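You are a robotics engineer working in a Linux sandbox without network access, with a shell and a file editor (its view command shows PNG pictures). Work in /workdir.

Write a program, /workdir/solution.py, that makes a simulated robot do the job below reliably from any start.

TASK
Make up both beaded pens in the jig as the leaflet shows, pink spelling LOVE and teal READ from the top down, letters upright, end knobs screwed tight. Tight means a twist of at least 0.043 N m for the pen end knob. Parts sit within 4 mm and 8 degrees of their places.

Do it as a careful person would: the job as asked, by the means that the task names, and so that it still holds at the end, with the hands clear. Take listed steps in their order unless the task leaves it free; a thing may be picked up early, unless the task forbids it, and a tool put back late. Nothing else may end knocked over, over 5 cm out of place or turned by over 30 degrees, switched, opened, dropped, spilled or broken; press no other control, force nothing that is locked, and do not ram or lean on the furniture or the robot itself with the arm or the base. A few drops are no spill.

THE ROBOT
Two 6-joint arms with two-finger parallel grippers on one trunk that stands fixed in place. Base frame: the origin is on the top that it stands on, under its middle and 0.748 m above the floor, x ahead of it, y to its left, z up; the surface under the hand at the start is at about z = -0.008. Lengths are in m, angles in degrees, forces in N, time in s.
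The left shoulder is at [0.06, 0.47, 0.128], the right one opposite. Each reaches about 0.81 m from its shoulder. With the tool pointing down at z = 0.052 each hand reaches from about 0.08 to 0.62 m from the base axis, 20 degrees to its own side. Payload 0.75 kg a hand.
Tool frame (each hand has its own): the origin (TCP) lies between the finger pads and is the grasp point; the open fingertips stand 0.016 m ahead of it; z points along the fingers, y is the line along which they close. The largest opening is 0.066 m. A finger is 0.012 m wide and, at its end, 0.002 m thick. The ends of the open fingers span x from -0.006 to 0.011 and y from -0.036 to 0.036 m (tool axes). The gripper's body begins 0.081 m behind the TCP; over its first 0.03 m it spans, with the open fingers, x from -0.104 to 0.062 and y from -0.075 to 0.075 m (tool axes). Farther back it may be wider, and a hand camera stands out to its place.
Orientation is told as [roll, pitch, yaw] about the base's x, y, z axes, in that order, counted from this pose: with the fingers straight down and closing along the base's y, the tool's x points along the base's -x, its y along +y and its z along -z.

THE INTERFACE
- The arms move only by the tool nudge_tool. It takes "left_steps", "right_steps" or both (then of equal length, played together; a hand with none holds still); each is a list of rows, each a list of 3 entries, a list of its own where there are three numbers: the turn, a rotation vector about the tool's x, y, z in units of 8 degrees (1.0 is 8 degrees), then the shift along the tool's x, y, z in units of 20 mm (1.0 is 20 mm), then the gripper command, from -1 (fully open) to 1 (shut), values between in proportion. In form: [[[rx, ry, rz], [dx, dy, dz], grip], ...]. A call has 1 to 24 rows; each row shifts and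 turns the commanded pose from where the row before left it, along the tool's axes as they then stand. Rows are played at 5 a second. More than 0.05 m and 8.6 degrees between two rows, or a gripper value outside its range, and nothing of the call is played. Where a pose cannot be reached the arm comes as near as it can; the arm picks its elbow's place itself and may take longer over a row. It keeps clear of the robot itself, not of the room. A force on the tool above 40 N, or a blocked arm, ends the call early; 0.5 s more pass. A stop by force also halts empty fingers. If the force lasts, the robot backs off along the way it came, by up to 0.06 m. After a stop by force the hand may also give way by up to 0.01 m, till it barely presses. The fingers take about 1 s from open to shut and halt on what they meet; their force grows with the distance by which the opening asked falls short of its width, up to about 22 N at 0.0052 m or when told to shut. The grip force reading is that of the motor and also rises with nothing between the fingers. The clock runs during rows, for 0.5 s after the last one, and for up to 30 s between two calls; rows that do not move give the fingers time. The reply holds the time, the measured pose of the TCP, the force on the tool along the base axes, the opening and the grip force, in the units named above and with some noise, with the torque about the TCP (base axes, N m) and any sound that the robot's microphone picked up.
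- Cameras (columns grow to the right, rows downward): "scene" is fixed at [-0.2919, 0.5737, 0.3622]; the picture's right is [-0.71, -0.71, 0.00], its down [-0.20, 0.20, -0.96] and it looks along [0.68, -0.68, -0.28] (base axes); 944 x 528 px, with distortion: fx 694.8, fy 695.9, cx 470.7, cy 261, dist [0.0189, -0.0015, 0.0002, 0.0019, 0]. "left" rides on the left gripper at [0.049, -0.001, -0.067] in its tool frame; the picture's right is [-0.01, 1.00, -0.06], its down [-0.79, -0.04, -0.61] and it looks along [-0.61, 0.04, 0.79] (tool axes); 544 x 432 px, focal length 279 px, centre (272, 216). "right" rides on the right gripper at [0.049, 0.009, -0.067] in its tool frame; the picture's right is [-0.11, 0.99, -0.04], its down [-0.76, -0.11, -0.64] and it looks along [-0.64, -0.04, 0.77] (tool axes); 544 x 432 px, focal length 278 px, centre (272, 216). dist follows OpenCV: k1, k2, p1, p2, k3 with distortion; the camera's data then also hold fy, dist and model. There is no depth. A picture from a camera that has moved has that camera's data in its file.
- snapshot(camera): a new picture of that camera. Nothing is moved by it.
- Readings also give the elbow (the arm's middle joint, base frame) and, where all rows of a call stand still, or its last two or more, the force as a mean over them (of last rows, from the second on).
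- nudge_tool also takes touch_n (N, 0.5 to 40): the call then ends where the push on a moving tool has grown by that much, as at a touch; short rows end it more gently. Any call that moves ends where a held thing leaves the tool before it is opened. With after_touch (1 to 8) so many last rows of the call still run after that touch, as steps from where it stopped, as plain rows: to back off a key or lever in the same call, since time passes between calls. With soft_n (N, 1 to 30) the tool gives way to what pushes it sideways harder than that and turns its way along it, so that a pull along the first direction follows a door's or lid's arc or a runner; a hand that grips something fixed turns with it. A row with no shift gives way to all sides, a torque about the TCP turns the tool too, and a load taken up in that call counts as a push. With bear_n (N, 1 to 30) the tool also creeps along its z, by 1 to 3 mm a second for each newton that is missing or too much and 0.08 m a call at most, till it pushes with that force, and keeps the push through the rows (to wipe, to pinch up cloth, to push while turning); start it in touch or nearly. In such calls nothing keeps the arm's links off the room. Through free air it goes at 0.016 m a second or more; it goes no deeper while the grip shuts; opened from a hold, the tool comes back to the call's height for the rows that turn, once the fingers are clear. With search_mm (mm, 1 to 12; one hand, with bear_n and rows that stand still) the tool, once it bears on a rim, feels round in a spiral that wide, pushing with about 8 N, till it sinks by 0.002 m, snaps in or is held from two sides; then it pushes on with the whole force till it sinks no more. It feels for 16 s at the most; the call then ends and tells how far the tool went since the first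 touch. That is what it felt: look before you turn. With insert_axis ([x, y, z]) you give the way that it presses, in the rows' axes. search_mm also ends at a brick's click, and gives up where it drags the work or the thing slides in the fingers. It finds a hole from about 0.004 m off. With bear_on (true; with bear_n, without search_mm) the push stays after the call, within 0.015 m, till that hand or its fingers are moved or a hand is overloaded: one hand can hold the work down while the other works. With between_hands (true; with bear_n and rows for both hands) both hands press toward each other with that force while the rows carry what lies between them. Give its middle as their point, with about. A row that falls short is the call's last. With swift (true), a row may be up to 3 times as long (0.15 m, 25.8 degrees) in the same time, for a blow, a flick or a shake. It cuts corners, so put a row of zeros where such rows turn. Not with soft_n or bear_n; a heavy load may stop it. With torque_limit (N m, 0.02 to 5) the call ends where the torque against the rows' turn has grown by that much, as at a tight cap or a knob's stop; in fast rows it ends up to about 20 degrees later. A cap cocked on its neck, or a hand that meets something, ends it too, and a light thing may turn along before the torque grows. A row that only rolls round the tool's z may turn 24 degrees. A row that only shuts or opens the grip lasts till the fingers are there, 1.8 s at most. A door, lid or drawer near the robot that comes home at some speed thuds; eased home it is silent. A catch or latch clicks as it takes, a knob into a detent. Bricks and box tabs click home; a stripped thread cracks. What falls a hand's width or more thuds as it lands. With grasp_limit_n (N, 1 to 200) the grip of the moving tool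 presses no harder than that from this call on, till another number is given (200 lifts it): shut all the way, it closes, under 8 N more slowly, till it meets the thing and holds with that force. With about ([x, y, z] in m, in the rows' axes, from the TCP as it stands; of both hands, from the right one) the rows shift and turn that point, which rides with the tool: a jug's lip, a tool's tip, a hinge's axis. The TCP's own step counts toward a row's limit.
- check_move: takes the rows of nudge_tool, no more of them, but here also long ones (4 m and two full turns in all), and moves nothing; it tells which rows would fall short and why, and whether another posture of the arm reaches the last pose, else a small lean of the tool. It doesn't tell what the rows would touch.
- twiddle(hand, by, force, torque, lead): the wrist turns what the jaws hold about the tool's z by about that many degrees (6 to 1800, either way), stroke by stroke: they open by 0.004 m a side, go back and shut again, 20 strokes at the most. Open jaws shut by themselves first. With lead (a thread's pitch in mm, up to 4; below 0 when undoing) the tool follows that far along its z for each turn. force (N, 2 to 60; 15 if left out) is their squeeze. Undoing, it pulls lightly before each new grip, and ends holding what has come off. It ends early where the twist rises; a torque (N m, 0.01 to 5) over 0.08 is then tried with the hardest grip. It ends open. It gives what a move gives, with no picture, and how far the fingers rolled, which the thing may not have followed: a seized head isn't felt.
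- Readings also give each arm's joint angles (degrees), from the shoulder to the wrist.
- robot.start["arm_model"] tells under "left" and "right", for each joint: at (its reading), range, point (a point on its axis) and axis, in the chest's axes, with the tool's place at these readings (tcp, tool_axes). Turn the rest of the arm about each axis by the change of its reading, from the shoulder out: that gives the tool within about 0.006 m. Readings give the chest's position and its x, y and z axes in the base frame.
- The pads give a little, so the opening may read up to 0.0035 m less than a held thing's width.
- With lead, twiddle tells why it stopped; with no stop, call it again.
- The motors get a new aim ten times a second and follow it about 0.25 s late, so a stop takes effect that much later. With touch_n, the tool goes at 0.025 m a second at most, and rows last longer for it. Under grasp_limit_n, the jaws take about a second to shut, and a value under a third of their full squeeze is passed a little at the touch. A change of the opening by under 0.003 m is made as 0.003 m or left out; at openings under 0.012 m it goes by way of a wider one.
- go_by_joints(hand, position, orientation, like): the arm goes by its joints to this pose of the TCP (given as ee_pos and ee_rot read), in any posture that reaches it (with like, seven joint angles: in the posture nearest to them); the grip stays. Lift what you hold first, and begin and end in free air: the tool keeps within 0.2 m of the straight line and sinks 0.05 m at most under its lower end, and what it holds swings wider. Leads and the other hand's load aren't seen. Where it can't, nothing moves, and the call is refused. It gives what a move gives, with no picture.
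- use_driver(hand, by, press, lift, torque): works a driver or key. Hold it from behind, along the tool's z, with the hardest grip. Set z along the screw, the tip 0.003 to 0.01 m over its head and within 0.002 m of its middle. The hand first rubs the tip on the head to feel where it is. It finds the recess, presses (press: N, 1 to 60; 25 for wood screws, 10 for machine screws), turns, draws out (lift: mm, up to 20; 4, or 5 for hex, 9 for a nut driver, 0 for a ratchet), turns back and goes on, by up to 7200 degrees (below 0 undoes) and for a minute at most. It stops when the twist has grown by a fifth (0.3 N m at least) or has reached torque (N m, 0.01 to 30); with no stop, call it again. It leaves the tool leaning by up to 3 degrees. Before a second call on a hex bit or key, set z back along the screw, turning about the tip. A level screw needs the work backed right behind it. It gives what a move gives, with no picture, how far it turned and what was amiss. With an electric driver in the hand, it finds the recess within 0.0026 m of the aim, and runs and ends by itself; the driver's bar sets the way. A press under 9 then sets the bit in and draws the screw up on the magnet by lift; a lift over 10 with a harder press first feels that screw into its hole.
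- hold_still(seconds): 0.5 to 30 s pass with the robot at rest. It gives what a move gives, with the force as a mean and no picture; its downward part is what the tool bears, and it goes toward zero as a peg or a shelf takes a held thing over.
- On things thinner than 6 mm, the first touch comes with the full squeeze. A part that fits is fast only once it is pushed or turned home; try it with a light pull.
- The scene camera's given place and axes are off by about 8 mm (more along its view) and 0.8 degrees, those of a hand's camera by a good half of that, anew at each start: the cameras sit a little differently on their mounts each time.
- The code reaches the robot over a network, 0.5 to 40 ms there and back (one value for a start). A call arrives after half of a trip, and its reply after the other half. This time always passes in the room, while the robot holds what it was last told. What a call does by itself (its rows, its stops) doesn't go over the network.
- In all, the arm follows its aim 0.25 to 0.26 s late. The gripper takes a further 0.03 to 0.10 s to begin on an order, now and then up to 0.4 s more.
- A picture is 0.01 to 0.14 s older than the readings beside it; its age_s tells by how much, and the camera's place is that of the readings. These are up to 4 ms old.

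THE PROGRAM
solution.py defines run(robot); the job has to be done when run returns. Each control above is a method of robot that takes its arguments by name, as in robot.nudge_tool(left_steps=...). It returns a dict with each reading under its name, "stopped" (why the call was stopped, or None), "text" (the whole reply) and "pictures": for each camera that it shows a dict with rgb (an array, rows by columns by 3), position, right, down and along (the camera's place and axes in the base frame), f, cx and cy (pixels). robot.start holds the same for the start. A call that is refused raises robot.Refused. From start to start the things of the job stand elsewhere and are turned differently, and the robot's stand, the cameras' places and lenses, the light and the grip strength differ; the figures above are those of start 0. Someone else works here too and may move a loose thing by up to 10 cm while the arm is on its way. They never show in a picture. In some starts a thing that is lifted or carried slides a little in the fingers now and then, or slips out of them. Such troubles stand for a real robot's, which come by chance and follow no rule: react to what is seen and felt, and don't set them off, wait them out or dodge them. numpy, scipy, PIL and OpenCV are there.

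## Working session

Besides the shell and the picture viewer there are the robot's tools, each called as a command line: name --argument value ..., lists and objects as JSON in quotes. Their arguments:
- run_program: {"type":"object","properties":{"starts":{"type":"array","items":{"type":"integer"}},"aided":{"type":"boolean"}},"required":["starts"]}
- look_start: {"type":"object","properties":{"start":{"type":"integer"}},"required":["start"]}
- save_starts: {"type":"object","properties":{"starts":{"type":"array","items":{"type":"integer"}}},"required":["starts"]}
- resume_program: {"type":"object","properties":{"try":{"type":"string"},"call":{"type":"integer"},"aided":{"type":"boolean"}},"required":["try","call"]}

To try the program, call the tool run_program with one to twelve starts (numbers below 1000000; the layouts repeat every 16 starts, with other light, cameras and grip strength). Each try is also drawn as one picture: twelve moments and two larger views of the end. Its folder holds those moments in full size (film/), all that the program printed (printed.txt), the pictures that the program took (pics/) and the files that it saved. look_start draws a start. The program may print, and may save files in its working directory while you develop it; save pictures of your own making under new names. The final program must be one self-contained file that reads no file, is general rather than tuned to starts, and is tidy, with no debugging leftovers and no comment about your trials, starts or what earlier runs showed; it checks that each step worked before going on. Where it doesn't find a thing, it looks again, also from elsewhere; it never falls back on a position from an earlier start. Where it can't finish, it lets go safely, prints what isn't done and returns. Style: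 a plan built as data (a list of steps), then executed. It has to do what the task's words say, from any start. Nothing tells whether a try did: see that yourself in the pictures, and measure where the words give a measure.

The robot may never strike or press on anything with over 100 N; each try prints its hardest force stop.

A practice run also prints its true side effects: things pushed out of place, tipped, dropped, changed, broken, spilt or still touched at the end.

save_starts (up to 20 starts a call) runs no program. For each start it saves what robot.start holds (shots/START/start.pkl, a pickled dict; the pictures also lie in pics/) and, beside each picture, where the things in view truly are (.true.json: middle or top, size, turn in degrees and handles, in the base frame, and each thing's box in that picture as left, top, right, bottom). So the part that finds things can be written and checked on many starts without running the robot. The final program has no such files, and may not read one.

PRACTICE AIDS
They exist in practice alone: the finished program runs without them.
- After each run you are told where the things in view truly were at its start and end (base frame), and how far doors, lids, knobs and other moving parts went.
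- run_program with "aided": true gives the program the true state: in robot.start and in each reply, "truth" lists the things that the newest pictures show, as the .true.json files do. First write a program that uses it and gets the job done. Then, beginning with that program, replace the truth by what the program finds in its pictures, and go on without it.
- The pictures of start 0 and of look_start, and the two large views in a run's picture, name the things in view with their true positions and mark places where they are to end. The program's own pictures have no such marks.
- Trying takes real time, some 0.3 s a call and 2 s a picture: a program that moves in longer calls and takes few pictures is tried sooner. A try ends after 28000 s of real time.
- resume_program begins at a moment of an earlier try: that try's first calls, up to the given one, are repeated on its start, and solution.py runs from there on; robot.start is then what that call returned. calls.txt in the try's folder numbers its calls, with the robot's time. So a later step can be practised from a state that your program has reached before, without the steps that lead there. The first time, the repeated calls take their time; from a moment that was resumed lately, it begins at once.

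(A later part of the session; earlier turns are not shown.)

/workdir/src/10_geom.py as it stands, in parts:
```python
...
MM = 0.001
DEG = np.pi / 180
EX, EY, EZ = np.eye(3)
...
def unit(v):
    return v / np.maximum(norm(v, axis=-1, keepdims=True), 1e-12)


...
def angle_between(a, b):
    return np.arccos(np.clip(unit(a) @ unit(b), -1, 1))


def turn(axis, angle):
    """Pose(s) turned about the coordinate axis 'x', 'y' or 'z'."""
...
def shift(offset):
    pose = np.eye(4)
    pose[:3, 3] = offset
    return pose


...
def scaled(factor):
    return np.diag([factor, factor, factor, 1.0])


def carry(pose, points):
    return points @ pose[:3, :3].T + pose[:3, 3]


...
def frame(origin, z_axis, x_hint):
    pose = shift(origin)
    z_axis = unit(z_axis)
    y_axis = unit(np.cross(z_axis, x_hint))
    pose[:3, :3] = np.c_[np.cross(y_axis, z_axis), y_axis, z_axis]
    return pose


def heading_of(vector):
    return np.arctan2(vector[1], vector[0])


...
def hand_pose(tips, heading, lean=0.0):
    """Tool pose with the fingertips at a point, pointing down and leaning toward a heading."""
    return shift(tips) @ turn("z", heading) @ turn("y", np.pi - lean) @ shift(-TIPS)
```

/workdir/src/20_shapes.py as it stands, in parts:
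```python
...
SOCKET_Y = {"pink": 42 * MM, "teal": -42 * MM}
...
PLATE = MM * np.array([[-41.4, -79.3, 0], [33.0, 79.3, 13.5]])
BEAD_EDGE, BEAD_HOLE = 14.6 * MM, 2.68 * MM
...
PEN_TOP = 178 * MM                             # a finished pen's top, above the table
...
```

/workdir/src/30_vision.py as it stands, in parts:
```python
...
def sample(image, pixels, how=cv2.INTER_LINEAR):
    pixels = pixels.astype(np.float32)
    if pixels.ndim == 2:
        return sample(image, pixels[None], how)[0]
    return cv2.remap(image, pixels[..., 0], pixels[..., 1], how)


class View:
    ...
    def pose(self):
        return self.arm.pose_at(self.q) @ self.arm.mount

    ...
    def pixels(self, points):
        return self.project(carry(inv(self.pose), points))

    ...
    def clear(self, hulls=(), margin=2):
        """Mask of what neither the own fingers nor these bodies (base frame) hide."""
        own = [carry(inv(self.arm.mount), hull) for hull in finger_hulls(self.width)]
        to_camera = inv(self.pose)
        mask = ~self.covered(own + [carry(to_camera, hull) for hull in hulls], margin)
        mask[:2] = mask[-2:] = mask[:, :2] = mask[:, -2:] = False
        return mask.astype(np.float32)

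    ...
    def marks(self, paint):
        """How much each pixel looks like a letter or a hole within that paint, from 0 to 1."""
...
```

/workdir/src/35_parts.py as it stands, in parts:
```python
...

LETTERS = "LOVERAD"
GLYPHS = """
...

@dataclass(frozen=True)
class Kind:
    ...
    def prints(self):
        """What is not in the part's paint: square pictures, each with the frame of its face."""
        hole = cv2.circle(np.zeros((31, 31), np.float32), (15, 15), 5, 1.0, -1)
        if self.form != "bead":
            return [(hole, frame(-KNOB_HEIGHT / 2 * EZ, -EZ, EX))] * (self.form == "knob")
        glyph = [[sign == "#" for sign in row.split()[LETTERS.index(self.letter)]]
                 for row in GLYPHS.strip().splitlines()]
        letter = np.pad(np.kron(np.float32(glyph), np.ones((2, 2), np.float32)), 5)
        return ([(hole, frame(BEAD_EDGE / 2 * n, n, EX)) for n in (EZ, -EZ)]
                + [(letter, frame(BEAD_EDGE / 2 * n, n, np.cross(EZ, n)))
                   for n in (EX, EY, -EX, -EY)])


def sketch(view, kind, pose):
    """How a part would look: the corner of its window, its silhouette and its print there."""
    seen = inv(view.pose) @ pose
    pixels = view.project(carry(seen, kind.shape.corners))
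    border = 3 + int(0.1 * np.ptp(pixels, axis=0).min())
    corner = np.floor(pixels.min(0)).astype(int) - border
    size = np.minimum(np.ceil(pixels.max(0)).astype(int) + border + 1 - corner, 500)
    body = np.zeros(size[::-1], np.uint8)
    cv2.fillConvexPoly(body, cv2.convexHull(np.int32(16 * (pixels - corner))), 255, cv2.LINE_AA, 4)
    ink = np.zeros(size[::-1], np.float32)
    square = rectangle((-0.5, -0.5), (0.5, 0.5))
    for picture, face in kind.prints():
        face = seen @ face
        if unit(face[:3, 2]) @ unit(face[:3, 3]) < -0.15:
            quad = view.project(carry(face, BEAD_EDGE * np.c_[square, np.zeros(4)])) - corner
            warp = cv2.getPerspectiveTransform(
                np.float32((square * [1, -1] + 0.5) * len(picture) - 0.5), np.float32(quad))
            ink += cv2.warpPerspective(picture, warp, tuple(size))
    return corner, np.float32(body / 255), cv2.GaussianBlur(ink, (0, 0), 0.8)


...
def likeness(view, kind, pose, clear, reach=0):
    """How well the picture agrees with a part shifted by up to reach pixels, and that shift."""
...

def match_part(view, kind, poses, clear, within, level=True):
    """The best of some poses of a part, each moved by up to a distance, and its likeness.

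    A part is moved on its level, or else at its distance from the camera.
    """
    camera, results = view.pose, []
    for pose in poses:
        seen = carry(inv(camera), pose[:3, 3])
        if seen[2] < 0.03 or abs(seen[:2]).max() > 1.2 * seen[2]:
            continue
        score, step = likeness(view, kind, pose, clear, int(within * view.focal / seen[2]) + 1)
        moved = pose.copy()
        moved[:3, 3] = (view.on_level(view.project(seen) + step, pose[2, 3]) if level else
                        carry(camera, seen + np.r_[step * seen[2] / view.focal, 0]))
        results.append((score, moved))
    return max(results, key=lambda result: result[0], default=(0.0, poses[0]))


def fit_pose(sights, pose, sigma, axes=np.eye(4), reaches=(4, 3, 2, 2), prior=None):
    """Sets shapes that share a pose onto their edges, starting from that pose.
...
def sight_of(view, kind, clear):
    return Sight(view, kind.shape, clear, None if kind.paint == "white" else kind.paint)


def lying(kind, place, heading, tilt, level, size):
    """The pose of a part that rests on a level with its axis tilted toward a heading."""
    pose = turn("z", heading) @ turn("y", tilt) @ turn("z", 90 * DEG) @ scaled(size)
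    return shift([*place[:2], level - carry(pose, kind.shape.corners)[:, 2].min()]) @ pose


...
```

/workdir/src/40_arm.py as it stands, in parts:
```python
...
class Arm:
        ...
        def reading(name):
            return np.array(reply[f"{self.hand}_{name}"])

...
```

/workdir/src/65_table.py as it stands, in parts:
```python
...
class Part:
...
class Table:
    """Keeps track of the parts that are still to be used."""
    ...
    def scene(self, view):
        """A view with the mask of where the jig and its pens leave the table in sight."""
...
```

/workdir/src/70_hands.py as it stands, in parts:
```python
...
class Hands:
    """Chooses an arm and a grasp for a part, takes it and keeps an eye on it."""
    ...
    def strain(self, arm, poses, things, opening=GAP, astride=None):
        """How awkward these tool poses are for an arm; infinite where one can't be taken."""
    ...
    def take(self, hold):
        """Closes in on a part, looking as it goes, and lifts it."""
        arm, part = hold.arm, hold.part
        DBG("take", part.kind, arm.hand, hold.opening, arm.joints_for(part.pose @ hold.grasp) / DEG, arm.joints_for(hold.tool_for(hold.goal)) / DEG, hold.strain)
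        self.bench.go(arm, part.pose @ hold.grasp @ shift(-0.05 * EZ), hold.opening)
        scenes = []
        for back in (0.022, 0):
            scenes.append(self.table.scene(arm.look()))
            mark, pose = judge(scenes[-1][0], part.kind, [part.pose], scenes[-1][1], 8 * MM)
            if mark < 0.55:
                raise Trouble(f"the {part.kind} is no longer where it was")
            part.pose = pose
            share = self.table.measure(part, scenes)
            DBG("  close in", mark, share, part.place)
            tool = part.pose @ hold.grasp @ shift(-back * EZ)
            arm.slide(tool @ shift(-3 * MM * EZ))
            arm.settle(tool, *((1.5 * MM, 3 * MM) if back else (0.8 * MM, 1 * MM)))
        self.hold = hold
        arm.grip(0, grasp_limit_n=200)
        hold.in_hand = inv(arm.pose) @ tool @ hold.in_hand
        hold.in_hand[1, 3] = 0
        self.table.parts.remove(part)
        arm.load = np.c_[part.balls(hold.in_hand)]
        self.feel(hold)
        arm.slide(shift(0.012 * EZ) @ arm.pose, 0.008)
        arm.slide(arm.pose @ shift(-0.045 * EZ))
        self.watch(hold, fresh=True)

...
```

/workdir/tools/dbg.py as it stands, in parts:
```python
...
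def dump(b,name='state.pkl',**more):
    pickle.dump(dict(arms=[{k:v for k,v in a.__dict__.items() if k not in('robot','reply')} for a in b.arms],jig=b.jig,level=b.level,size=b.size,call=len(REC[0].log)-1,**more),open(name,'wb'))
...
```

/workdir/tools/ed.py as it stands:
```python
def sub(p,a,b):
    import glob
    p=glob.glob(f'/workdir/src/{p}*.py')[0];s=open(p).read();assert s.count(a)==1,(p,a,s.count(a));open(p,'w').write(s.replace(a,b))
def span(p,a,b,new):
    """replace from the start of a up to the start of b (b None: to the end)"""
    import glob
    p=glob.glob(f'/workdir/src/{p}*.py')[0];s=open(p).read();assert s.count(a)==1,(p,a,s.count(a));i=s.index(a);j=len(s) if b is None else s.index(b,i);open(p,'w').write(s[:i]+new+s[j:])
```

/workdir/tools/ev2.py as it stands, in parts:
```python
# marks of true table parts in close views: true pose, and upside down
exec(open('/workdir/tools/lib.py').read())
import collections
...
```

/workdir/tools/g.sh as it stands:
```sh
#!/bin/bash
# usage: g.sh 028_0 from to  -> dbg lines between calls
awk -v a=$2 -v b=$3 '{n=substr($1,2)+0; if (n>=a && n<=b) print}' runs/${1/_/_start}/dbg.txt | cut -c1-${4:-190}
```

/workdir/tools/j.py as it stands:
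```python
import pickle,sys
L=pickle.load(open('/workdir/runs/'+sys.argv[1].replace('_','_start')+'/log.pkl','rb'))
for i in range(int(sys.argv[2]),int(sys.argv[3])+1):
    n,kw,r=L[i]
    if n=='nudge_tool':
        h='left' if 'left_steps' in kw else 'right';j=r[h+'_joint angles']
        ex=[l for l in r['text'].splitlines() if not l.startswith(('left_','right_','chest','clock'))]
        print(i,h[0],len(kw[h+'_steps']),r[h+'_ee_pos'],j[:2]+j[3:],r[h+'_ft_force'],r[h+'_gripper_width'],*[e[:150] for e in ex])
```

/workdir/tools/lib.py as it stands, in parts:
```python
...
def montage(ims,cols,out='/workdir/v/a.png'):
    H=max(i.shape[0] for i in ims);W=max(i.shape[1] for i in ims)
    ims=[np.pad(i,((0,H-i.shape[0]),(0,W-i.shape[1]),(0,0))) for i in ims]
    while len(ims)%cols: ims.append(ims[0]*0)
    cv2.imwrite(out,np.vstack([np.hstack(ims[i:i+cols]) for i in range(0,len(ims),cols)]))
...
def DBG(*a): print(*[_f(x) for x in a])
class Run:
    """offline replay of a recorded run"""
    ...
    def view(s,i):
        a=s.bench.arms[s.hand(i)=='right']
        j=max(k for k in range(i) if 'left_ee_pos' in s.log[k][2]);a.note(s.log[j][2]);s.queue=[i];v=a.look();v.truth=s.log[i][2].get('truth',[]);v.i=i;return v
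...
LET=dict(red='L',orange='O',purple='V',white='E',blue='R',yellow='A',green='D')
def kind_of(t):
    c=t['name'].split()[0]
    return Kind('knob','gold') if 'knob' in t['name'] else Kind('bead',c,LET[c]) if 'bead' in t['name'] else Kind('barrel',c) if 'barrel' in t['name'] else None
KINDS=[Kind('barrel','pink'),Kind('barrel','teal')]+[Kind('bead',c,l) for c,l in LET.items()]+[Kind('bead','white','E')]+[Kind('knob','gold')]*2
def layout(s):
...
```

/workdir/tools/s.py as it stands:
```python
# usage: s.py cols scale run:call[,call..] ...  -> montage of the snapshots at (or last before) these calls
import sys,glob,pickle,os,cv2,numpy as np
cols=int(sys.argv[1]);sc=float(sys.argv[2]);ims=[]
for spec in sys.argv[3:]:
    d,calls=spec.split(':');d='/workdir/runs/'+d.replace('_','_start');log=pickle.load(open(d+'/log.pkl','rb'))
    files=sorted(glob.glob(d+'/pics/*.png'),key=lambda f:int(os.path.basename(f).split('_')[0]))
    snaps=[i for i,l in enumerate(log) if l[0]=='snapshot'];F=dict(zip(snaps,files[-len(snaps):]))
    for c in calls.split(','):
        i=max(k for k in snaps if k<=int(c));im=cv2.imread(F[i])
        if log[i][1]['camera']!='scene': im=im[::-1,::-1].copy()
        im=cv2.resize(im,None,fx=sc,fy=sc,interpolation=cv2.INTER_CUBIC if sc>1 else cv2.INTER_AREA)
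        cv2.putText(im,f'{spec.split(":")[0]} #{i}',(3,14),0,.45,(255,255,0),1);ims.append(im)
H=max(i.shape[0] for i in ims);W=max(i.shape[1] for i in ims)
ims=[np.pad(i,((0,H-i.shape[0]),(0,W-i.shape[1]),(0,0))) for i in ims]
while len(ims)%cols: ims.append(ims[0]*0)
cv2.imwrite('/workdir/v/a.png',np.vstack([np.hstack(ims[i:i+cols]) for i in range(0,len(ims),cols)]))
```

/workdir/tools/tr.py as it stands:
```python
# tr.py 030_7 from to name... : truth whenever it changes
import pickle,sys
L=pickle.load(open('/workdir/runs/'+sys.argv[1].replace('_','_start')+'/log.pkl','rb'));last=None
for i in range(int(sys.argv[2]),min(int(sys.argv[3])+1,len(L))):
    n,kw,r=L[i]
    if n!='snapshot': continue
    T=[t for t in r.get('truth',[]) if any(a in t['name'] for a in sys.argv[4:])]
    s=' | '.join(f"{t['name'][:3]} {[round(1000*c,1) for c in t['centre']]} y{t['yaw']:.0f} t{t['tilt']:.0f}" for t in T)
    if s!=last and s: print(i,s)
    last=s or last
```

View /workdir/v/a.png

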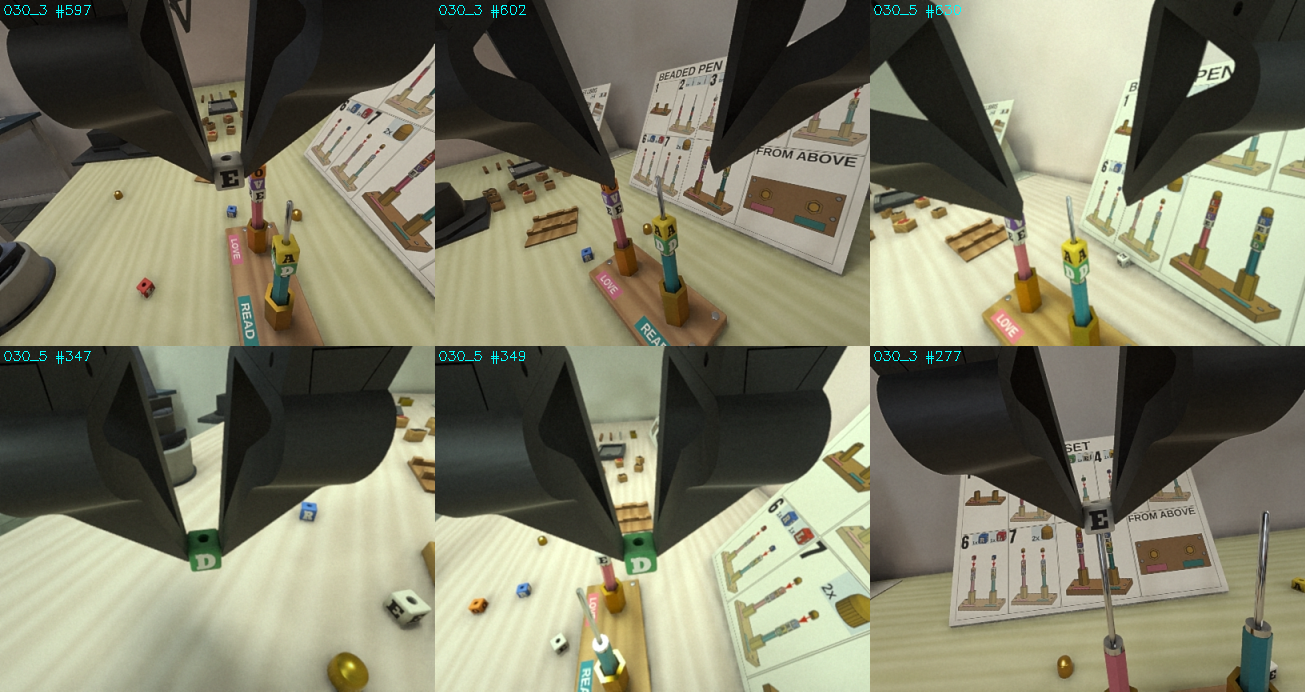

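```bash
cd /workdir && cat > tools/mkcrops.py <<'EOF'
# collects views of beads with fitted poses -> /tmp/beads.pkl
exec(open('/workdir/tools/lib.py').read())
out=[]
for d in sys.argv[2:]:
    d=d.replace('_','_start');R=Run(d,'s0.pkl');b=R.bench;tb=Table(b,KINDS);b.tops=dict.fromkeys(SOCKET_Y,PEN_TOP)
    import re
    txt=open(R.dir+'/dbg.txt').read();cur=None
    for m in re.finditer(r'#(\d+) +(confirm|take|close in|watch|rod) ?(\w+)? ?(\w+)? ?(\w+)?',txt):
        n,what=int(m[1]),m[2]
        if what in('confirm','take'):
            cur=Kind('bead',m[3],m[4]) if m[5]=='bead' else None
            if what=='take': continue
        if not cur: continue
        for i in [i for i in R.snaps if i<=n][-2 if what=='confirm' else -1:]:
            v=R.view(i);c=tb.scene(v)[1] if what in('confirm','close in') else v.clear()
            T=[t for t in v.truth if kind_of(t)==cur and t['tilt']<5]
            if not T: continue
            t=min(T,key=lambda t:norm(v.pixels(np.array(t['centre']))-[272,170]))
            P=shift(t['centre'])@turn('z',t['yaw']*DEG)@scaled(b.size)
            s,P=match_part(v,cur,[P],c,8*MM,level=False)
            if s<.5: continue
            P,fit=fit_pose([sight_of(v,cur,c)],P,[2,2,2,1,1,3])
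            out.append((d,i,what,cur.paint,P,fit.share()))
pickle.dump(out,open(sys.argv[1],'wb'));print(len(out))
EOF
python tools/mkcrops.py /tmp/b1.pkl 029_1 029_2 030_0 030_3 030_4 & python tools/mkcrops.py /tmp/b2.pkl 030_5 030_7 030_8 030_11 030_14; wait
cat > /tmp/t.py <<'EOF'
exec(open('/workdir/tools/lib.py').read())
import collections
D=pickle.load(open('/tmp/b1.pkl','rb'))+pickle.load(open('/tmp/b2.pkl','rb'));R=None
res=collections.defaultdict(list);faces=collections.defaultdict(list)
for d,i,what,paint,P,share in D:
    if not R or not R.dir.endswith(d): R=Run(d,'s0.pkl')
    v=R.view(i);c=v.clear();k=Kind('bead',paint,LET[paint])
    a=likeness(v,k,P,c,2)[0];f=likeness(v,k,P@turn('x',np.pi),c,2)[0]
    ray=unit(P[:3,3]-v.pose[:3,3]);F=max((P@fc for _,fc in k.prints()[2:]),key=lambda F:-unit(F[:3,2])@ray);cos=-unit(F[:3,2])@ray
    if cos>.45: res[paint,what if what!='rod' else 'watch'].append(a-f)
    if cos>.65 and what in('watch','rod','close in') and share>.75:
        g=(np.mgrid[:60,:60][::-1].transpose(1,2,0)+.5)/60-.5
        px=v.pixels(carry(F,BEAD_EDGE*np.dstack([g[...,0],-g[...,1],0*g[...,0]])))
        lum=sample(np.float32(v.raw).mean(2),px,cv2.INTER_CUBIC);lum=(lum-lum[6:-6,6:-6].mean())/lum[6:-6,6:-6].std()
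        faces[paint].append(np.hstack([sample(v.marks(paint),px),.4+lum*.3*(-1 if paint in('white','yellow') else 1)]))
for k in sorted(res): DBG(*k,len(res[k]),np.percentile(res[k],[0,10,50]))
pickle.dump(dict(faces),open('/tmp/faces.pkl','wb'))
montage([cv2.cvtColor(cv2.resize(np.uint8(255*np.clip(np.mean(f,0),0,1)),None,fx=3,fy=3),8) for f in faces.values()],4)
EOF
python /tmp/t.py
```

```text
221
279
blue close in 18 [-0.003 0.001 0.007]
blue confirm 20 [-0.02 -0.009 0.003]
blue watch 17 [0.016 0.018 0.026]
green close in 20 [0.012 0.015 0.032]
green confirm 19 [0.002 0.015 0.03]
green watch 23 [0.039 0.041 0.049]
orange close in 20 [0. 0. 0.]
orange confirm 23 [0. 0. 0.]
orange watch 16 [0. 0. 0.]
purple close in 13 [-0.003 0.062 0.095]
purple confirm 35 [0.034 0.054 0.077]
purple watch 12 [0.149 0.157 0.172]
red close in 18 [0.109 0.127 0.173]
red confirm 20 [0.089 0.112 0.138]
red watch 16 [0.183 0.185 0.223]
white close in 37 [0.106 0.129 0.157]
white confirm 46 [0.05 0.073 0.102]
white watch 37 [0. 0.158 0.197]
yellow close in 16 [0.054 0.07 0.093]
yellow confirm 18 [0.033 0.046 0.073]
yellow watch 15 [0.126 0.137 0.15]
```

View /workdir/v/a.png

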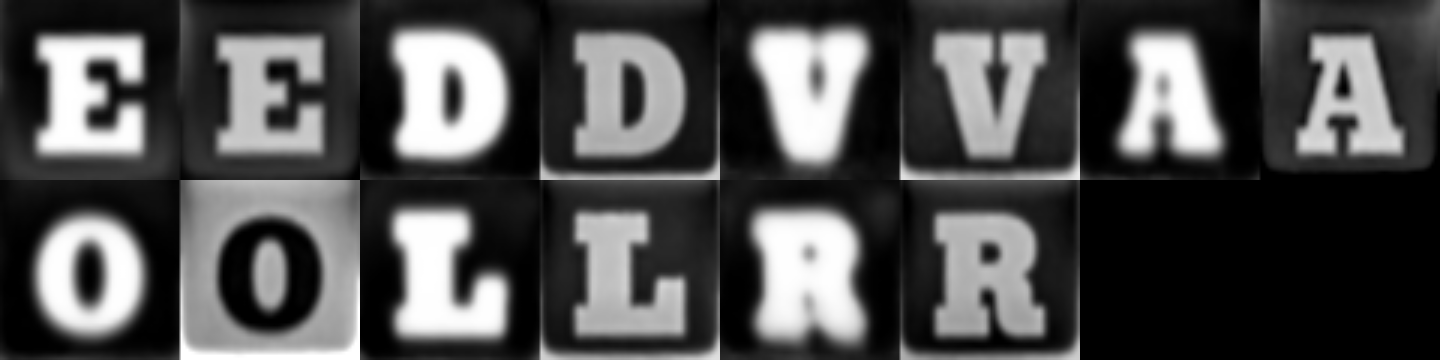

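```bash
cd /workdir && cat > /tmp/t.py <<'EOF'
import pickle,numpy as np,cv2
F=pickle.load(open('/tmp/faces.pkl','rb'));LET=dict(red='L',orange='O',purple='V',white='E',blue='R',yellow='A',green='D');G={}
for p,l in LET.items():
    m=np.mean(F[p],0)[:,60:].astype(np.float32)
    if p=='orange': m=-m
    m=cv2.resize(m,None,fx=4,fy=4,interpolation=cv2.INTER_CUBIC);c=m[30:-22,25:-25];lo,hi=np.percentile(c,[25,88]);B=np.zeros_like(m);B[30:-22,25:-25]=c>(lo+hi)/2
    ys,xs=np.nonzero(B);print(l,xs.min()/240,(xs.max()+1)/240,ys.min()/240,(ys.max()+1)/240)
    G[l]=cv2.resize(B[47:207,40:200],(16,16),interpolation=cv2.INTER_AREA)
txt='\n\n'.join('\n'.join('  '.join(''.join('.+#'[int(round(2*v))] for v in G[l][r]) for l in word) for r in range(16)) for word in ('LOVE','RAD'))
print(txt);open('/tmp/glyphs.txt','w').write(txt)
EOF
python /tmp/t.py
```

```text
L 0.19583333333333333 0.8083333333333333 0.17916666666666667 0.8625
O 0.20833333333333334 0.7875 0.20833333333333334 0.85
V 0.19166666666666668 0.8083333333333333 0.18333333333333332 0.8666666666666667
E 0.20833333333333334 0.7916666666666666 0.20416666666666666 0.8541666666666666
R 0.19166666666666668 0.8041666666666667 0.18333333333333332 0.8625
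A 0.20833333333333334 0.7958333333333333 0.20416666666666666 0.8583333333333333
D 0.19583333333333333 0.8083333333333333 0.18333333333333332 0.8666666666666667
+#########+.....  .....++++++.....  .#######++#####.  .++++++++++++#+.
+#########+.....  ....########....  +#######++#####+  .##############.
+#########+.....  ...##########...  +#######++#####+  .##############.
.+########+.....  ..#####++#####..  .#######.+#####.  ..+####+...+###.
..+#####........  .+####...+####+.  ..#####+..+###..  ...####+....###.
..+#####........  .+####....####+.  ..+####+..+###..  ...####+....###.
..+#####........  .#####....#####.  ..+#####..###+..  ..+#####++......
..+#####........  .####+....#####.  ...#####..###...  ...#######......
..+#####....+++.  .####+....#####.  ...#####..###...  ...#######......
..+#####...+###+  .#####....#####.  ...+####++##+...  ..+#####+...+++.
..+#####...+###+  .+####....####+.  ...+####+###+...  ...####+....###.
..+#####...####+  .+####+..+####+.  ....########....  ..+####+....###.
.##############+  ..#####++#####..  ....########....  ..+#####++++###.
+##############+  ..+##########...  ....+######+....  .##############.
.##############+  ...+########....  .....######+....  .##############.
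.##############.  .....++++++.....  .....######.....  .+###+###+####+.

+###########....  ...#######+.....  .##########+....
+############+..  ...########.....  +###########+...
+#############..  ...########+....  +############+..
.######+######..  ...+#######+....  .#############+.
..#####..#####..  ....+#++####....  ..#####..######.
..#####..+####..  ....##+.####....  ..#####..+#####.
..#####++#####..  ....##..####+...  ..#####...#####+
..###########...  ...+##..####+...  ..#####...#####+
..###########...  ...+##++#####...  ..#####...#####+
..###########+..  ...##########...  ..#####...#####+
..#####.+####+..  ..+###+++####+..  ..#####..+#####.
..####+..####+..  ..+##....####+..  ..#####..######.
.######+.######.  .+###+..+#####+.  .#############+.
.#######.######+  .#####..#######.  +#############..
.#######.+#####.  .#####..#######.  +###########+...
.######+..+####.  .+####..#######.  .#########++....
```

```bash
cd /workdir && cat > /tmp/e6.py <<'EOF'
exec(open('/workdir/tools/ed.py').read())
G=open('/tmp/glyphs.txt').read().replace('.++++++++++++#+.','.++++++++++++++.').replace('.+###+###+####+.','.+############+.')
span('35','LETTERS = ','@dataclass(frozen','LETTERING = """\n'+G+'''
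"""
GLYPHS = {letter: np.float32([[".+#".index(sign) / 2 for sign in row.split()[i]]
                              for row in block.splitlines()])
          for letters, block in zip(("LOVE", "RAD"), LETTERING.strip().split("\\n\\n"))
          for i, letter in enumerate(letters)}
BLACK_LETTERS = "EAO"
LETTER_FACES = [frame(BEAD_EDGE / 2 * n, n, np.cross(EZ, n)) for n in (EX, EY, -EX, -EY)]


''')
span('35','''        glyph = [[sign''','''def sketch''','''        return ([(hole, frame(BEAD_EDGE / 2 * n, n, EX)) for n in (EZ, -EZ)]
                + [(np.pad(GLYPHS[self.letter], 4), face) for face in LETTER_FACES])


''')
sub('35','''def match_part(''','''def reading(scenes, kind, pose):
    """How well the faces of a bead show its letter, the right way up for this pose."""
    grid = (np.dstack(np.meshgrid(range(48), range(47, -1, -1), 23.5)) - 23.5) * BEAD_EDGE / 48
    glyph = np.pad(cv2.resize(GLYPHS[kind.letter], (32, 32)), 3)
    glyph *= -1 if kind.letter in BLACK_LETTERS else 1
    marks, weights = [0.5], [1.0]
    for (view, clear), face in itertools.product(scenes, pose @ LETTER_FACES):
        pixels = view.pixels(carry(face, grid))
        if (angle_between(face[:3, 2], view.pose[:3, 3] - face[:3, 3]) < 70 * DEG
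                and sample(clear, pixels[6:-6, 6:-6]).mean() > 0.9):
            sides = norm(pixels[[0, -1], [-1, 0]] - pixels[0, 0], axis=1) + 1
            expected = cv2.GaussianBlur(glyph, (0, 0), 40 / sides[0], sigmaY=40 / sides[1])
            seen = np.float32(sample(view.raw, pixels, cv2.INTER_CUBIC).mean(2))
            marks.append(cv2.matchTemplate(seen, expected, cv2.TM_CCOEFF_NORMED).max())
            weights.append(sides.min() ** 2)
    return np.average(marks, weights=weights)


def match_part(''')
EOF
python /tmp/e6.py; cat > /tmp/t.py <<'EOF'
exec(open('/workdir/tools/lib.py').read())
import collections
D=pickle.load(open('/tmp/b1.pkl','rb'))+pickle.load(open('/tmp/b2.pkl','rb'));R=None
res=collections.defaultdict(list)
for d,i,what,paint,P,share in D:
    if not R or not R.dir.endswith(d): R=Run(d,'s0.pkl')
    v=R.view(i);c=v.clear();k=Kind('bead',paint,LET[paint])
    a=reading([(v,c)],k,P);f=reading([(v,c)],k,P@turn('x',np.pi))
    if a!=.5: res[paint,what if what!='rod' else 'watch'].append((a,a-f))
for k in sorted(res): DBG(*k,len(res[k]),*np.percentile(res[k],[0,10,50],axis=0).T)
EOF
python /tmp/t.py
```

```text
blue close in 18 [0.829 0.852 0.908] [0.063 0.076 0.092]
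blue confirm 20 [0.732 0.815 0.882] [0.038 0.069 0.082]
blue watch 17 [0.869 0.885 0.924] [0.054 0.067 0.087]
green close in 20 [0.89 0.89 0.918] [0.14 0.177 0.211]
green confirm 20 [0.798 0.854 0.909] [0.159 0.172 0.197]
green watch 23 [0.911 0.917 0.961] [0.212 0.213 0.23]
orange close in 20 [0.433 0.789 0.875] [0.001 0.002 0.005]
orange confirm 24 [0.77 0.842 0.882] [0.001 0.003 0.007]
orange watch 16 [0.877 0.892 0.952] [-0.006 -0.006 -0.003]
purple close in 13 [0.244 0.866 0.91] [0.058 0.519 0.55]
purple confirm 44 [0.613 0.824 0.873] [0.439 0.526 0.58]
purple watch 12 [0.887 0.931 0.941] [0.326 0.374 0.449]
red close in 18 [0.789 0.827 0.904] [0.302 0.422 0.465]
red confirm 20 [0.802 0.836 0.873] [0.283 0.344 0.437]
red watch 16 [0.862 0.907 0.954] [0.582 0.588 0.597]
white close in 38 [0.866 0.87 0.904] [0.351 0.36 0.388]
white confirm 49 [0.844 0.87 0.899] [0.342 0.366 0.41]
white watch 36 [0.774 0.858 0.931] [0.283 0.337 0.365]
yellow close in 16 [0.851 0.861 0.895] [0.47 0.475 0.49]
yellow confirm 18 [0.831 0.85 0.892] [0.435 0.452 0.483]
yellow watch 15 [0.841 0.869 0.921] [0.391 0.425 0.452]
```

```bash
cd /workdir && cat > tools/t30.py <<'EOF'
exec(open('/workdir/tools/lib.py').read())
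import collections
rng=np.random.default_rng(int(sys.argv[1]));res=collections.defaultdict(list)
def best(b,H,part,skews,cants,leans,openings):
    along=heading_of(part.pose[:,0]);out=np.inf
    for skew,cant,lean,h,arm in itertools.product(skews,cants,leans,(0,90,180,270),b.arms):
        for op in openings:
            op=(op+14.6*(np.cos(skew*DEG)+abs(np.sin(skew*DEG))-1)+8*abs(np.sin(cant*DEG)))*MM*b.size
            tool=shift(part.place)@turn('z',along+(h+skew)*DEG)@turn('x',cant*DEG)@hand_pose(np.zeros(3),0,lean*DEG)
            way=[tool@shift(-k*EZ) for k in (0,.012,.025,.05)]+[shift(.012*EZ)@tool]
            out=min(out,H.strain(arm,way,None,op))
            if out<10: return out
    return out
L=(25,35,15,42,5,-15,-30)
for s in range(int(sys.argv[1]),16,2):
    b,tb=layout(s);H=Hands(b,tb);b.tops=dict.fromkeys(SOCKET_Y,PEN_TOP);k=Kind('bead','red','L')
    for n in range(16):
        while True:
            p=np.r_[rng.uniform(-.09,.1),rng.uniform(-.12,.12),0];out=norm(p-np.clip(p,*PLATE))
            if out>.009 or (out==0 and np.hypot(p[0],abs(p[1])-.042)>.022): break
        part=Part(k,lying(k,carry(b.jig,p),rng.uniform(0,7),0,b.level+(out==0)*.0135*b.size,b.size),1);b.open_places=[part.place]
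        r=[best(b,H,part,(0,15,-15),(0,),L,(21,))]
        r.append(r[0] if r[0]<12 else min(r[0],best(b,H,part,(30,-30,45),(0,),L,(21,))))
        r.append(r[0] if r[0]<12 else min(r[0],best(b,H,part,(0,15,-15),(15,-15,28,-28),L,(21,))))
        r.append(min(r) if min(r)<12 else min(r+[best(b,H,part,(30,-30,45),(15,-15,28,-28),L,(21,))]))
        res['plate' if out==0 else 'table'].append(r)
        if r[3]>15: DBG(s,p*1000,r)
for k,r in res.items(): DBG(k,len(r),(np.array(r)<15).mean(0),(np.array(r)<1e9).mean(0))
EOF
python tools/t30.py 0 > /tmp/a.txt & python tools/t30.py 1; wait; cat /tmp/a.txt
```

```text
13 [9.222 -5.032 0.] (inf inf inf inf)
15 [12.93 -23.725 0.] (inf inf inf inf)
15 [15.636 17.674 0.] (inf inf inf inf)
table 95 [0.979 0.989 1. 1.] [0.979 0.989 1. 1.]
plate 33 [0.788 0.788 0.909 0.909] [0.788 0.788 0.909 0.909]
6 [16.666 18.801 0.] (inf inf 17.971 17.971)
10 [2.252 -18.569 0.] (inf inf inf inf)
14 [66.14 20.396 0.] (inf inf inf inf)
plate 26 [0.538 0.654 0.808 0.923] [0.538 0.654 0.885 0.962]
table 102 [0.882 0.941 0.971 0.99] [0.892 0.941 0.971 0.99]
```

```bash
cd /workdir && grep -v examine runs/030_start7/dbg.txt | sed -n '/STEP 13/,/STEP 14/p' | cut -c1-170; grep -v examine runs/030_start0/dbg.txt | sed -n '/STEP 2 /,/STEP 3 /p' | cut -c1-170;  grep -v examine runs/030_start8/dbg.txt | sed -n '/STEP 11/,/STEP 12/p' | cut -c1-170; tools/g.sh 030_3 163 221 | grep -v examine; tools/g.sh 030_3 247 300;  grep -v examine runs/030_start14/dbg.txt | sed -n '/STEP 19/,/STEP 20/p' | cut -c1-170
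```

```text
#235 STEP 13 thread the green D bead (teal pen)
#243 confirm green D bead [0.472 0.042 -0.001] 0.003 0.818 ()
#243 take green D bead right 0.021 [53.108 54.022 47.358 -7.514 54.614 19.818] [49.567 24.413 80.89 21.972 58.059 -54.681] 15.264
#250   close in 0.853 0.937 [0.471 0.042 -0.001]
#255   close in 0.878 0.929 [0.471 0.042 -0.001]
#265   watch  13.8 0.902 [1.193 0. 17.246] [-0.232 -0.07 0.114] [-0.003 0.729 0.001]
#272   rod [0.4 0. -0.3] 0.602
#298   lower 9.3/0.0/0 8.5/0.3/1 5.8/0.4/2 2.8/1.5/-0 0.7/0.9/0 0.8/1.0/1 -0.3/0.8/0
#309   lower 56.5/0.0/0 45.5/1.5/1 43.2/0.3/1 37.8/0.9/2 31.5/0.3/1 25.3/1.9/1 18.9/0.1/1 16.4/0.6/1 10.8/0.0/1 4.9/0.8/1 0.1/0.7/1
#314   check 0.739 [-0.148 -0.123 -0.565]
#314 STEP 14 thread the purple V bead (pink pen)
#95 STEP 2 free the purple V bead (pink pen)
#99 confirm purple V bead [0.396 -0.001 -0.] 0.003 0.819 ()
#99 take purple V bead left 0.025 [58.103 46.101 60.659 -12.573 65.821 57.368] [74.437 27.114 95.19 -4.791 45.561 19.31] 6.037
#105   close in 0.946 0.878 [0.396 -0. -0.]
#110 TROUBLE free the purple V bead (pink pen) the purple V bead is no longer where it was
#110 STEP 3 free the yellow A bead (teal pen)
#182 STEP 11 seat the teal barrel (teal pen)
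#186 confirm teal barrel [0.209 0.272 0.01] 90.197 0.873 ()
#186 take teal barrel left 0.027 [59.378 16.293 116.702 -6.968 77.885 -9.894] [71.207 26.127 103.708 -87.732 42.032 120.164] 4.446
#189   close in 0.861 0.897 [0.209 0.274 0.011]
#194   close in 0.835 0.877 [0.209 0.274 0.011]
#202   watch  13.2 0.734 [9.88 0. 17.454] [0.035 -0.003 -0.118] [-0.01 -0.971 0.02]
#205   watch SLID 11.7 0.535 [9.915 -0.003 17.336] [0.522 -0.867 1.167] [-0.16 -6.243 0.334]
#207   watch  11.7 0.532 [10.437 -0.87 18.503] [-0.012 -0.009 0.038] [0.009 0.045 -0.012]
#208   watch  11.7 0.529 [10.437 -0.87 18.503] [-0.013 -0.008 0.047] [0.01 0.039 -0.013]
#210   watch SLID 11.7 0.544 [10.437 -0.87 18.503] [-0.6 0.056 0.315] [0.214 2.911 -0.277]
#214   lower 24.3/0.0/0 20.4/1.4/-0 16.6/1.0/1 16.2/2.0/5 16.1/2.2/8
#214 TROUBLE seat the teal barrel (teal pen) it does not go into its socket
#220   watch  11.4 0.553 [9.837 -0.814 18.818] [-0.325 -0.028 -0.107] [0.084 -0.774 -0.119]
#225   lower 5.5/0.0/0 2.8/0.9/-1 2.3/1.2/2 2.2/1.4/3 1.6/1.4/8
#230   check 0.182 [0.873 2.326 3.199]
#232   check 0. [-4.004 -6.121 -5.409]
#235   check 0. [5.593 -2.632 -3.84]
#238   check 0. [3.389 3.844 -5.16]
#244   check 0. [4.069 -4.984 -5.856]
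#248 confirm teal barrel [0.194 -0.046 -0.002] 89.893 0.91 ()
#248 take teal barrel left 0.027 [63.844 32.04 92.18 37.956 45.542 102.837] [71.147 26.065 103.576 -87.123 41.849 119.542] 6.651
#254   close in 0.945 0.855 [0.194 -0.045 0.]
#259   close in 0.942 0.806 [0.194 -0.045 -0.]
#275   watch  13.2 0.736 [9.422 0. 18.68] [0.18 -0.051 -0.035] [0.02 -0.205 -0.035]
#292   lower 24.0/0.0/0 21.6/1.7/1 16.3/1.1/0 12.0/1.0/0 6.0/0.8/-0 1.2/0.5/1 1.1/0.3/1 -1.0/0.5/1
#297   check 0.833 [-0.992 -0.539 -3.374]
#297 STEP 12 thread the white E bead (pink pen)
#163   check 0.721 [-0.888 1.411 -4.072]
#163 STEP 11 seat the teal barrel (teal pen)
#167 confirm teal barrel [0.315 0.245 0.012] 88.991 0.758 ()
#167 take teal barrel left 0.026 [58.288 20.108 110.399 -27.108 71.273 -42.784] [73.349 31.076 94.833 -81.842 43.139 110.735] 4.934
#170   close in 0.87 0.871 [0.315 0.245 0.013]
#173   close in 0.876 0.89 [0.315 0.244 0.012]
#191   watch SLID 12.4 0.761 [6.184 0. 18.048] [2.711 0.305 1.382] [-0.353 4.334 0.533]
#194   watch SLID 12.4 0.713 [8.895 0.305 19.43] [1.345 -0.13 -0.819] [0.003 -1.915 0.067]
#200   watch SLID 12.4 0.757 [10.24 0.175 18.611] [0.411 -0.088 -0.275] [0.046 -1.129 -0.04]
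#216   lower 25.7/0.0/0 20.7/1.0/1 15.9/0.6/1 14.5/0.4/3 8.0/0.2/1 5.0/0.3/2 2.0/0.2/4 1.8/0.2/6
#221   check 0.77 [-1.658 0.058 -4.097]
#221 STEP 12 thread the white E bead (pink pen)
#247   watch SLID 13.9 0.73 [2.417 0. 15.473] [0.261 -0.065 -0.044] [-0.011 4.01 -0.008]
#254   rod [1.8 1. -0.7] 0.593
#276   lower 10.2/0.0/0 10.2/1.3/-1 7.9/0.8/-0 7.9/0.6/-0 7.9/0.6/1 7.9/0.5/2 7.7/0.4/7
#277   MISSED -0.639
#284   rod [0. -0.3 -0.1] 0.625
#297   lower 9.2/0.0/0 8.2/0.5/0 7.1/0.3/1 2.9/0.1/0 1.7/0.2/1 0.5/0.1/1
#300   lower 58.7/0.0/0 51.8/0.3/-1 51.7/2.8/6
#691 STEP 19 thread the blue R bead (teal pen)
#697 confirm blue R bead [0.413 -0.046 0.] 0.013 0.68 ()
#733 confirm blue R bead [0.411 -0.047 -0.] 0.006 0.639 ()
#768 confirm blue R bead [0.413 -0.046 0.] 0.006 0.659 ()
#805 confirm blue R bead [0.41 -0.048 -0.001] 0.004 0.675 ()
#805 TROUBLE thread the blue R bead (teal pen) the blue R bead was not found
#840 confirm blue R bead [0.411 -0.048 -0.001] 0.008 0.696 ()
#840 take blue R bead left 0.024 [52.715 46.175 63.082 11.013 48.252 -25.146] [71.444 28.851 94.694 12.52 34.836 -26.362] 4.962
#846   close in 0.825 0.894 [0.41 -0.049 -0.001]
#849   close in 0.854 0.877 [0.41 -0.049 -0.001]
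#857   watch  13. 0.908 [3.358 0. 16.367] [-0.1 0.078 0.066] [0.004 2.269 0.015]
#863   lower 5.8/0.0/0 3.7/1.1/0 2.1/0.4/0 -1.1/0.8/-1
#872 confirm blue R bead [0.2 -0.038 -0.001] 0.005 0.808 ()
#872 take blue R bead right 0.024 [82.743 26.666 98.787 -27.682 53.243 98.315] [56.554 6.194 101.025 -20.141 57.169 60.097] 4.066
#875   close in 0.857 0.882 [0.2 -0.038 -0.001]
#880   close in 0.859 0.855 [0.2 -0.038 -0.001]
#888   watch  13. 0.93 [2.241 0. 15.102] [-0.274 -0.052 0.567] [-0.006 1.76 -0.017]
#894   rod [-0.1 0. -0.4] 0.462
#905   lower 9.8/0.0/0 7.0/0.8/-1 6.3/0.4/-1 4.4/0.5/-0 2.3/0.7/-0 -2.3/1.2/-1
#909   lower 10.1/0.0/0 7.0/0.7/0 0.6/0.4/0 0.1/0.2/1
#914   check 0.682 [-0.25 0.501 0.608]
#914 STEP 20 start the gold knob (pink pen)
```

```bash
cd /workdir && python tools/j.py 030_3 172 191 | cut -c1-130; python tools/tr.py 030_3 167 200 teal rest; python tools/tr.py 030_8 194 212 teal; python tools/tr.py 030_0 99 115 purple; python tools/s.py 3 0.8 030_0:105,110 030_3:173,186,191 030_8:202,205 030_14:695,697
```

```text
174 l 4 [0.3038, 0.2352, 0.0275] [59.6, 21.4, 108.9, -28.3, 74.2, -41.5] [-0.4, -0.1, 1.4] 0.0264 left joints allow a turn about t
176 l 3 [0.3042, 0.2352, 0.0256] [59.5, 21.7, 109.0, -28.5, 73.9, -41.0] [-2.2, -0.3, 6.0] 0.026 left joints allow a turn about th
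178 l 3 [0.3045, 0.2352, 0.0255] [59.5, 21.7, 109.0, -28.6, 73.9, -41.0] [-2.7, -0.7, 7.0] 0.026 left joints allow a turn about th
180 l 3 [0.305, 0.2359, 0.0251] [59.5, 21.7, 109.0, -28.8, 73.8, -41.0] [-2.3, -2.6, 8.4] 0.026 left joints allow a turn about the
182 l 3 [0.3055, 0.2363, 0.0249] [59.6, 21.7, 109.2, -29.1, 73.6, -40.9] [-2.4, -3.3, 12.7] 0.026 left joints allow a turn about t
184 l 3 [0.3055, 0.2364, 0.0252] [59.6, 21.6, 109.3, -29.1, 73.5, -40.8] [-0.4, -3.9, 12.3] 0.0264 left joints allow a turn about 
186 l 3 [0.3054, 0.2369, 0.0252] [59.4, 21.5, 109.3, -28.9, 73.5, -40.8] [0.3, -4.6, 13.1] 0.0267 left joints allow a turn about t
188 l 2 [0.3073, 0.2389, 0.0255] [59.0, 21.5, 109.3, -29.0, 73.6, -40.9] [0.2, -0.7, 10.1] 0.0124 left joints allow a turn about t
189 l 5 [0.3043, 0.24, 0.033] [58.7, 20.4, 109.0, -27.6, 75.1, -42.3] [0.2, 0.4, -2.4] 0.0124 left joints allow a turn about the t
190 l 6 [0.2958, 0.2179, 0.0697] [61.4, 18.6, 103.3, -25.8, 82.7, -43.5] [0.2, 0.0, -1.4] 0.0124 left joints allow a turn about th
167 tea [296.0, 222.0, 12.0] y98 t90 | pen [284.0, 253.0, 1.0] y-110 t0
177 tea [296.0, 223.0, 12.0] y148 t90 | pen [284.0, 253.0, 1.0] y-110 t0
179 tea [297.0, 223.0, 12.0] y145 t90 | pen [284.0, 254.0, 1.0] y-110 t0
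181 tea [297.0, 223.0, 11.0] y147 t90 | pen [285.0, 254.0, 1.0] y-110 t0
183 tea [298.0, 223.0, 11.0] y147 t90 | pen [285.0, 254.0, 1.0] y-110 t0
187 tea [298.0, 224.0, 11.0] y147 t90 | pen [285.0, 254.0, 1.0] y-110 t0
191 tea [288.0, 205.0, 56.0] y88 t93 | pen [282.0, 258.0, 1.0] y-109 t0
194 tea [345.0, -32.0, 144.0] y-25 t2 | pen [282.0, 258.0, 1.0] y-109 t0
196 tea [349.0, -35.0, 138.0] y-24 t1 | pen [282.0, 258.0, 1.0] y-109 t0
198 tea [349.0, -34.0, 136.0] y-24 t0 | pen [282.0, 258.0, 1.0] y-109 t0
200 tea [348.0, -34.0, 136.0] y-24 t1 | pen [282.0, 258.0, 1.0] y-109 t0
194 tea [214.0, 246.0, 10.0] y152 t90
202 tea [218.0, 223.0, 60.0] y-65 t90
205 tea [357.0, 2.0, 146.0] y-57 t0
207 tea [360.0, 0.0, 141.0] y-57 t5
210 tea [359.0, 0.0, 119.0] y-57 t6
99 pur [395.0, 1.0, -1.0] y-97 t0
```

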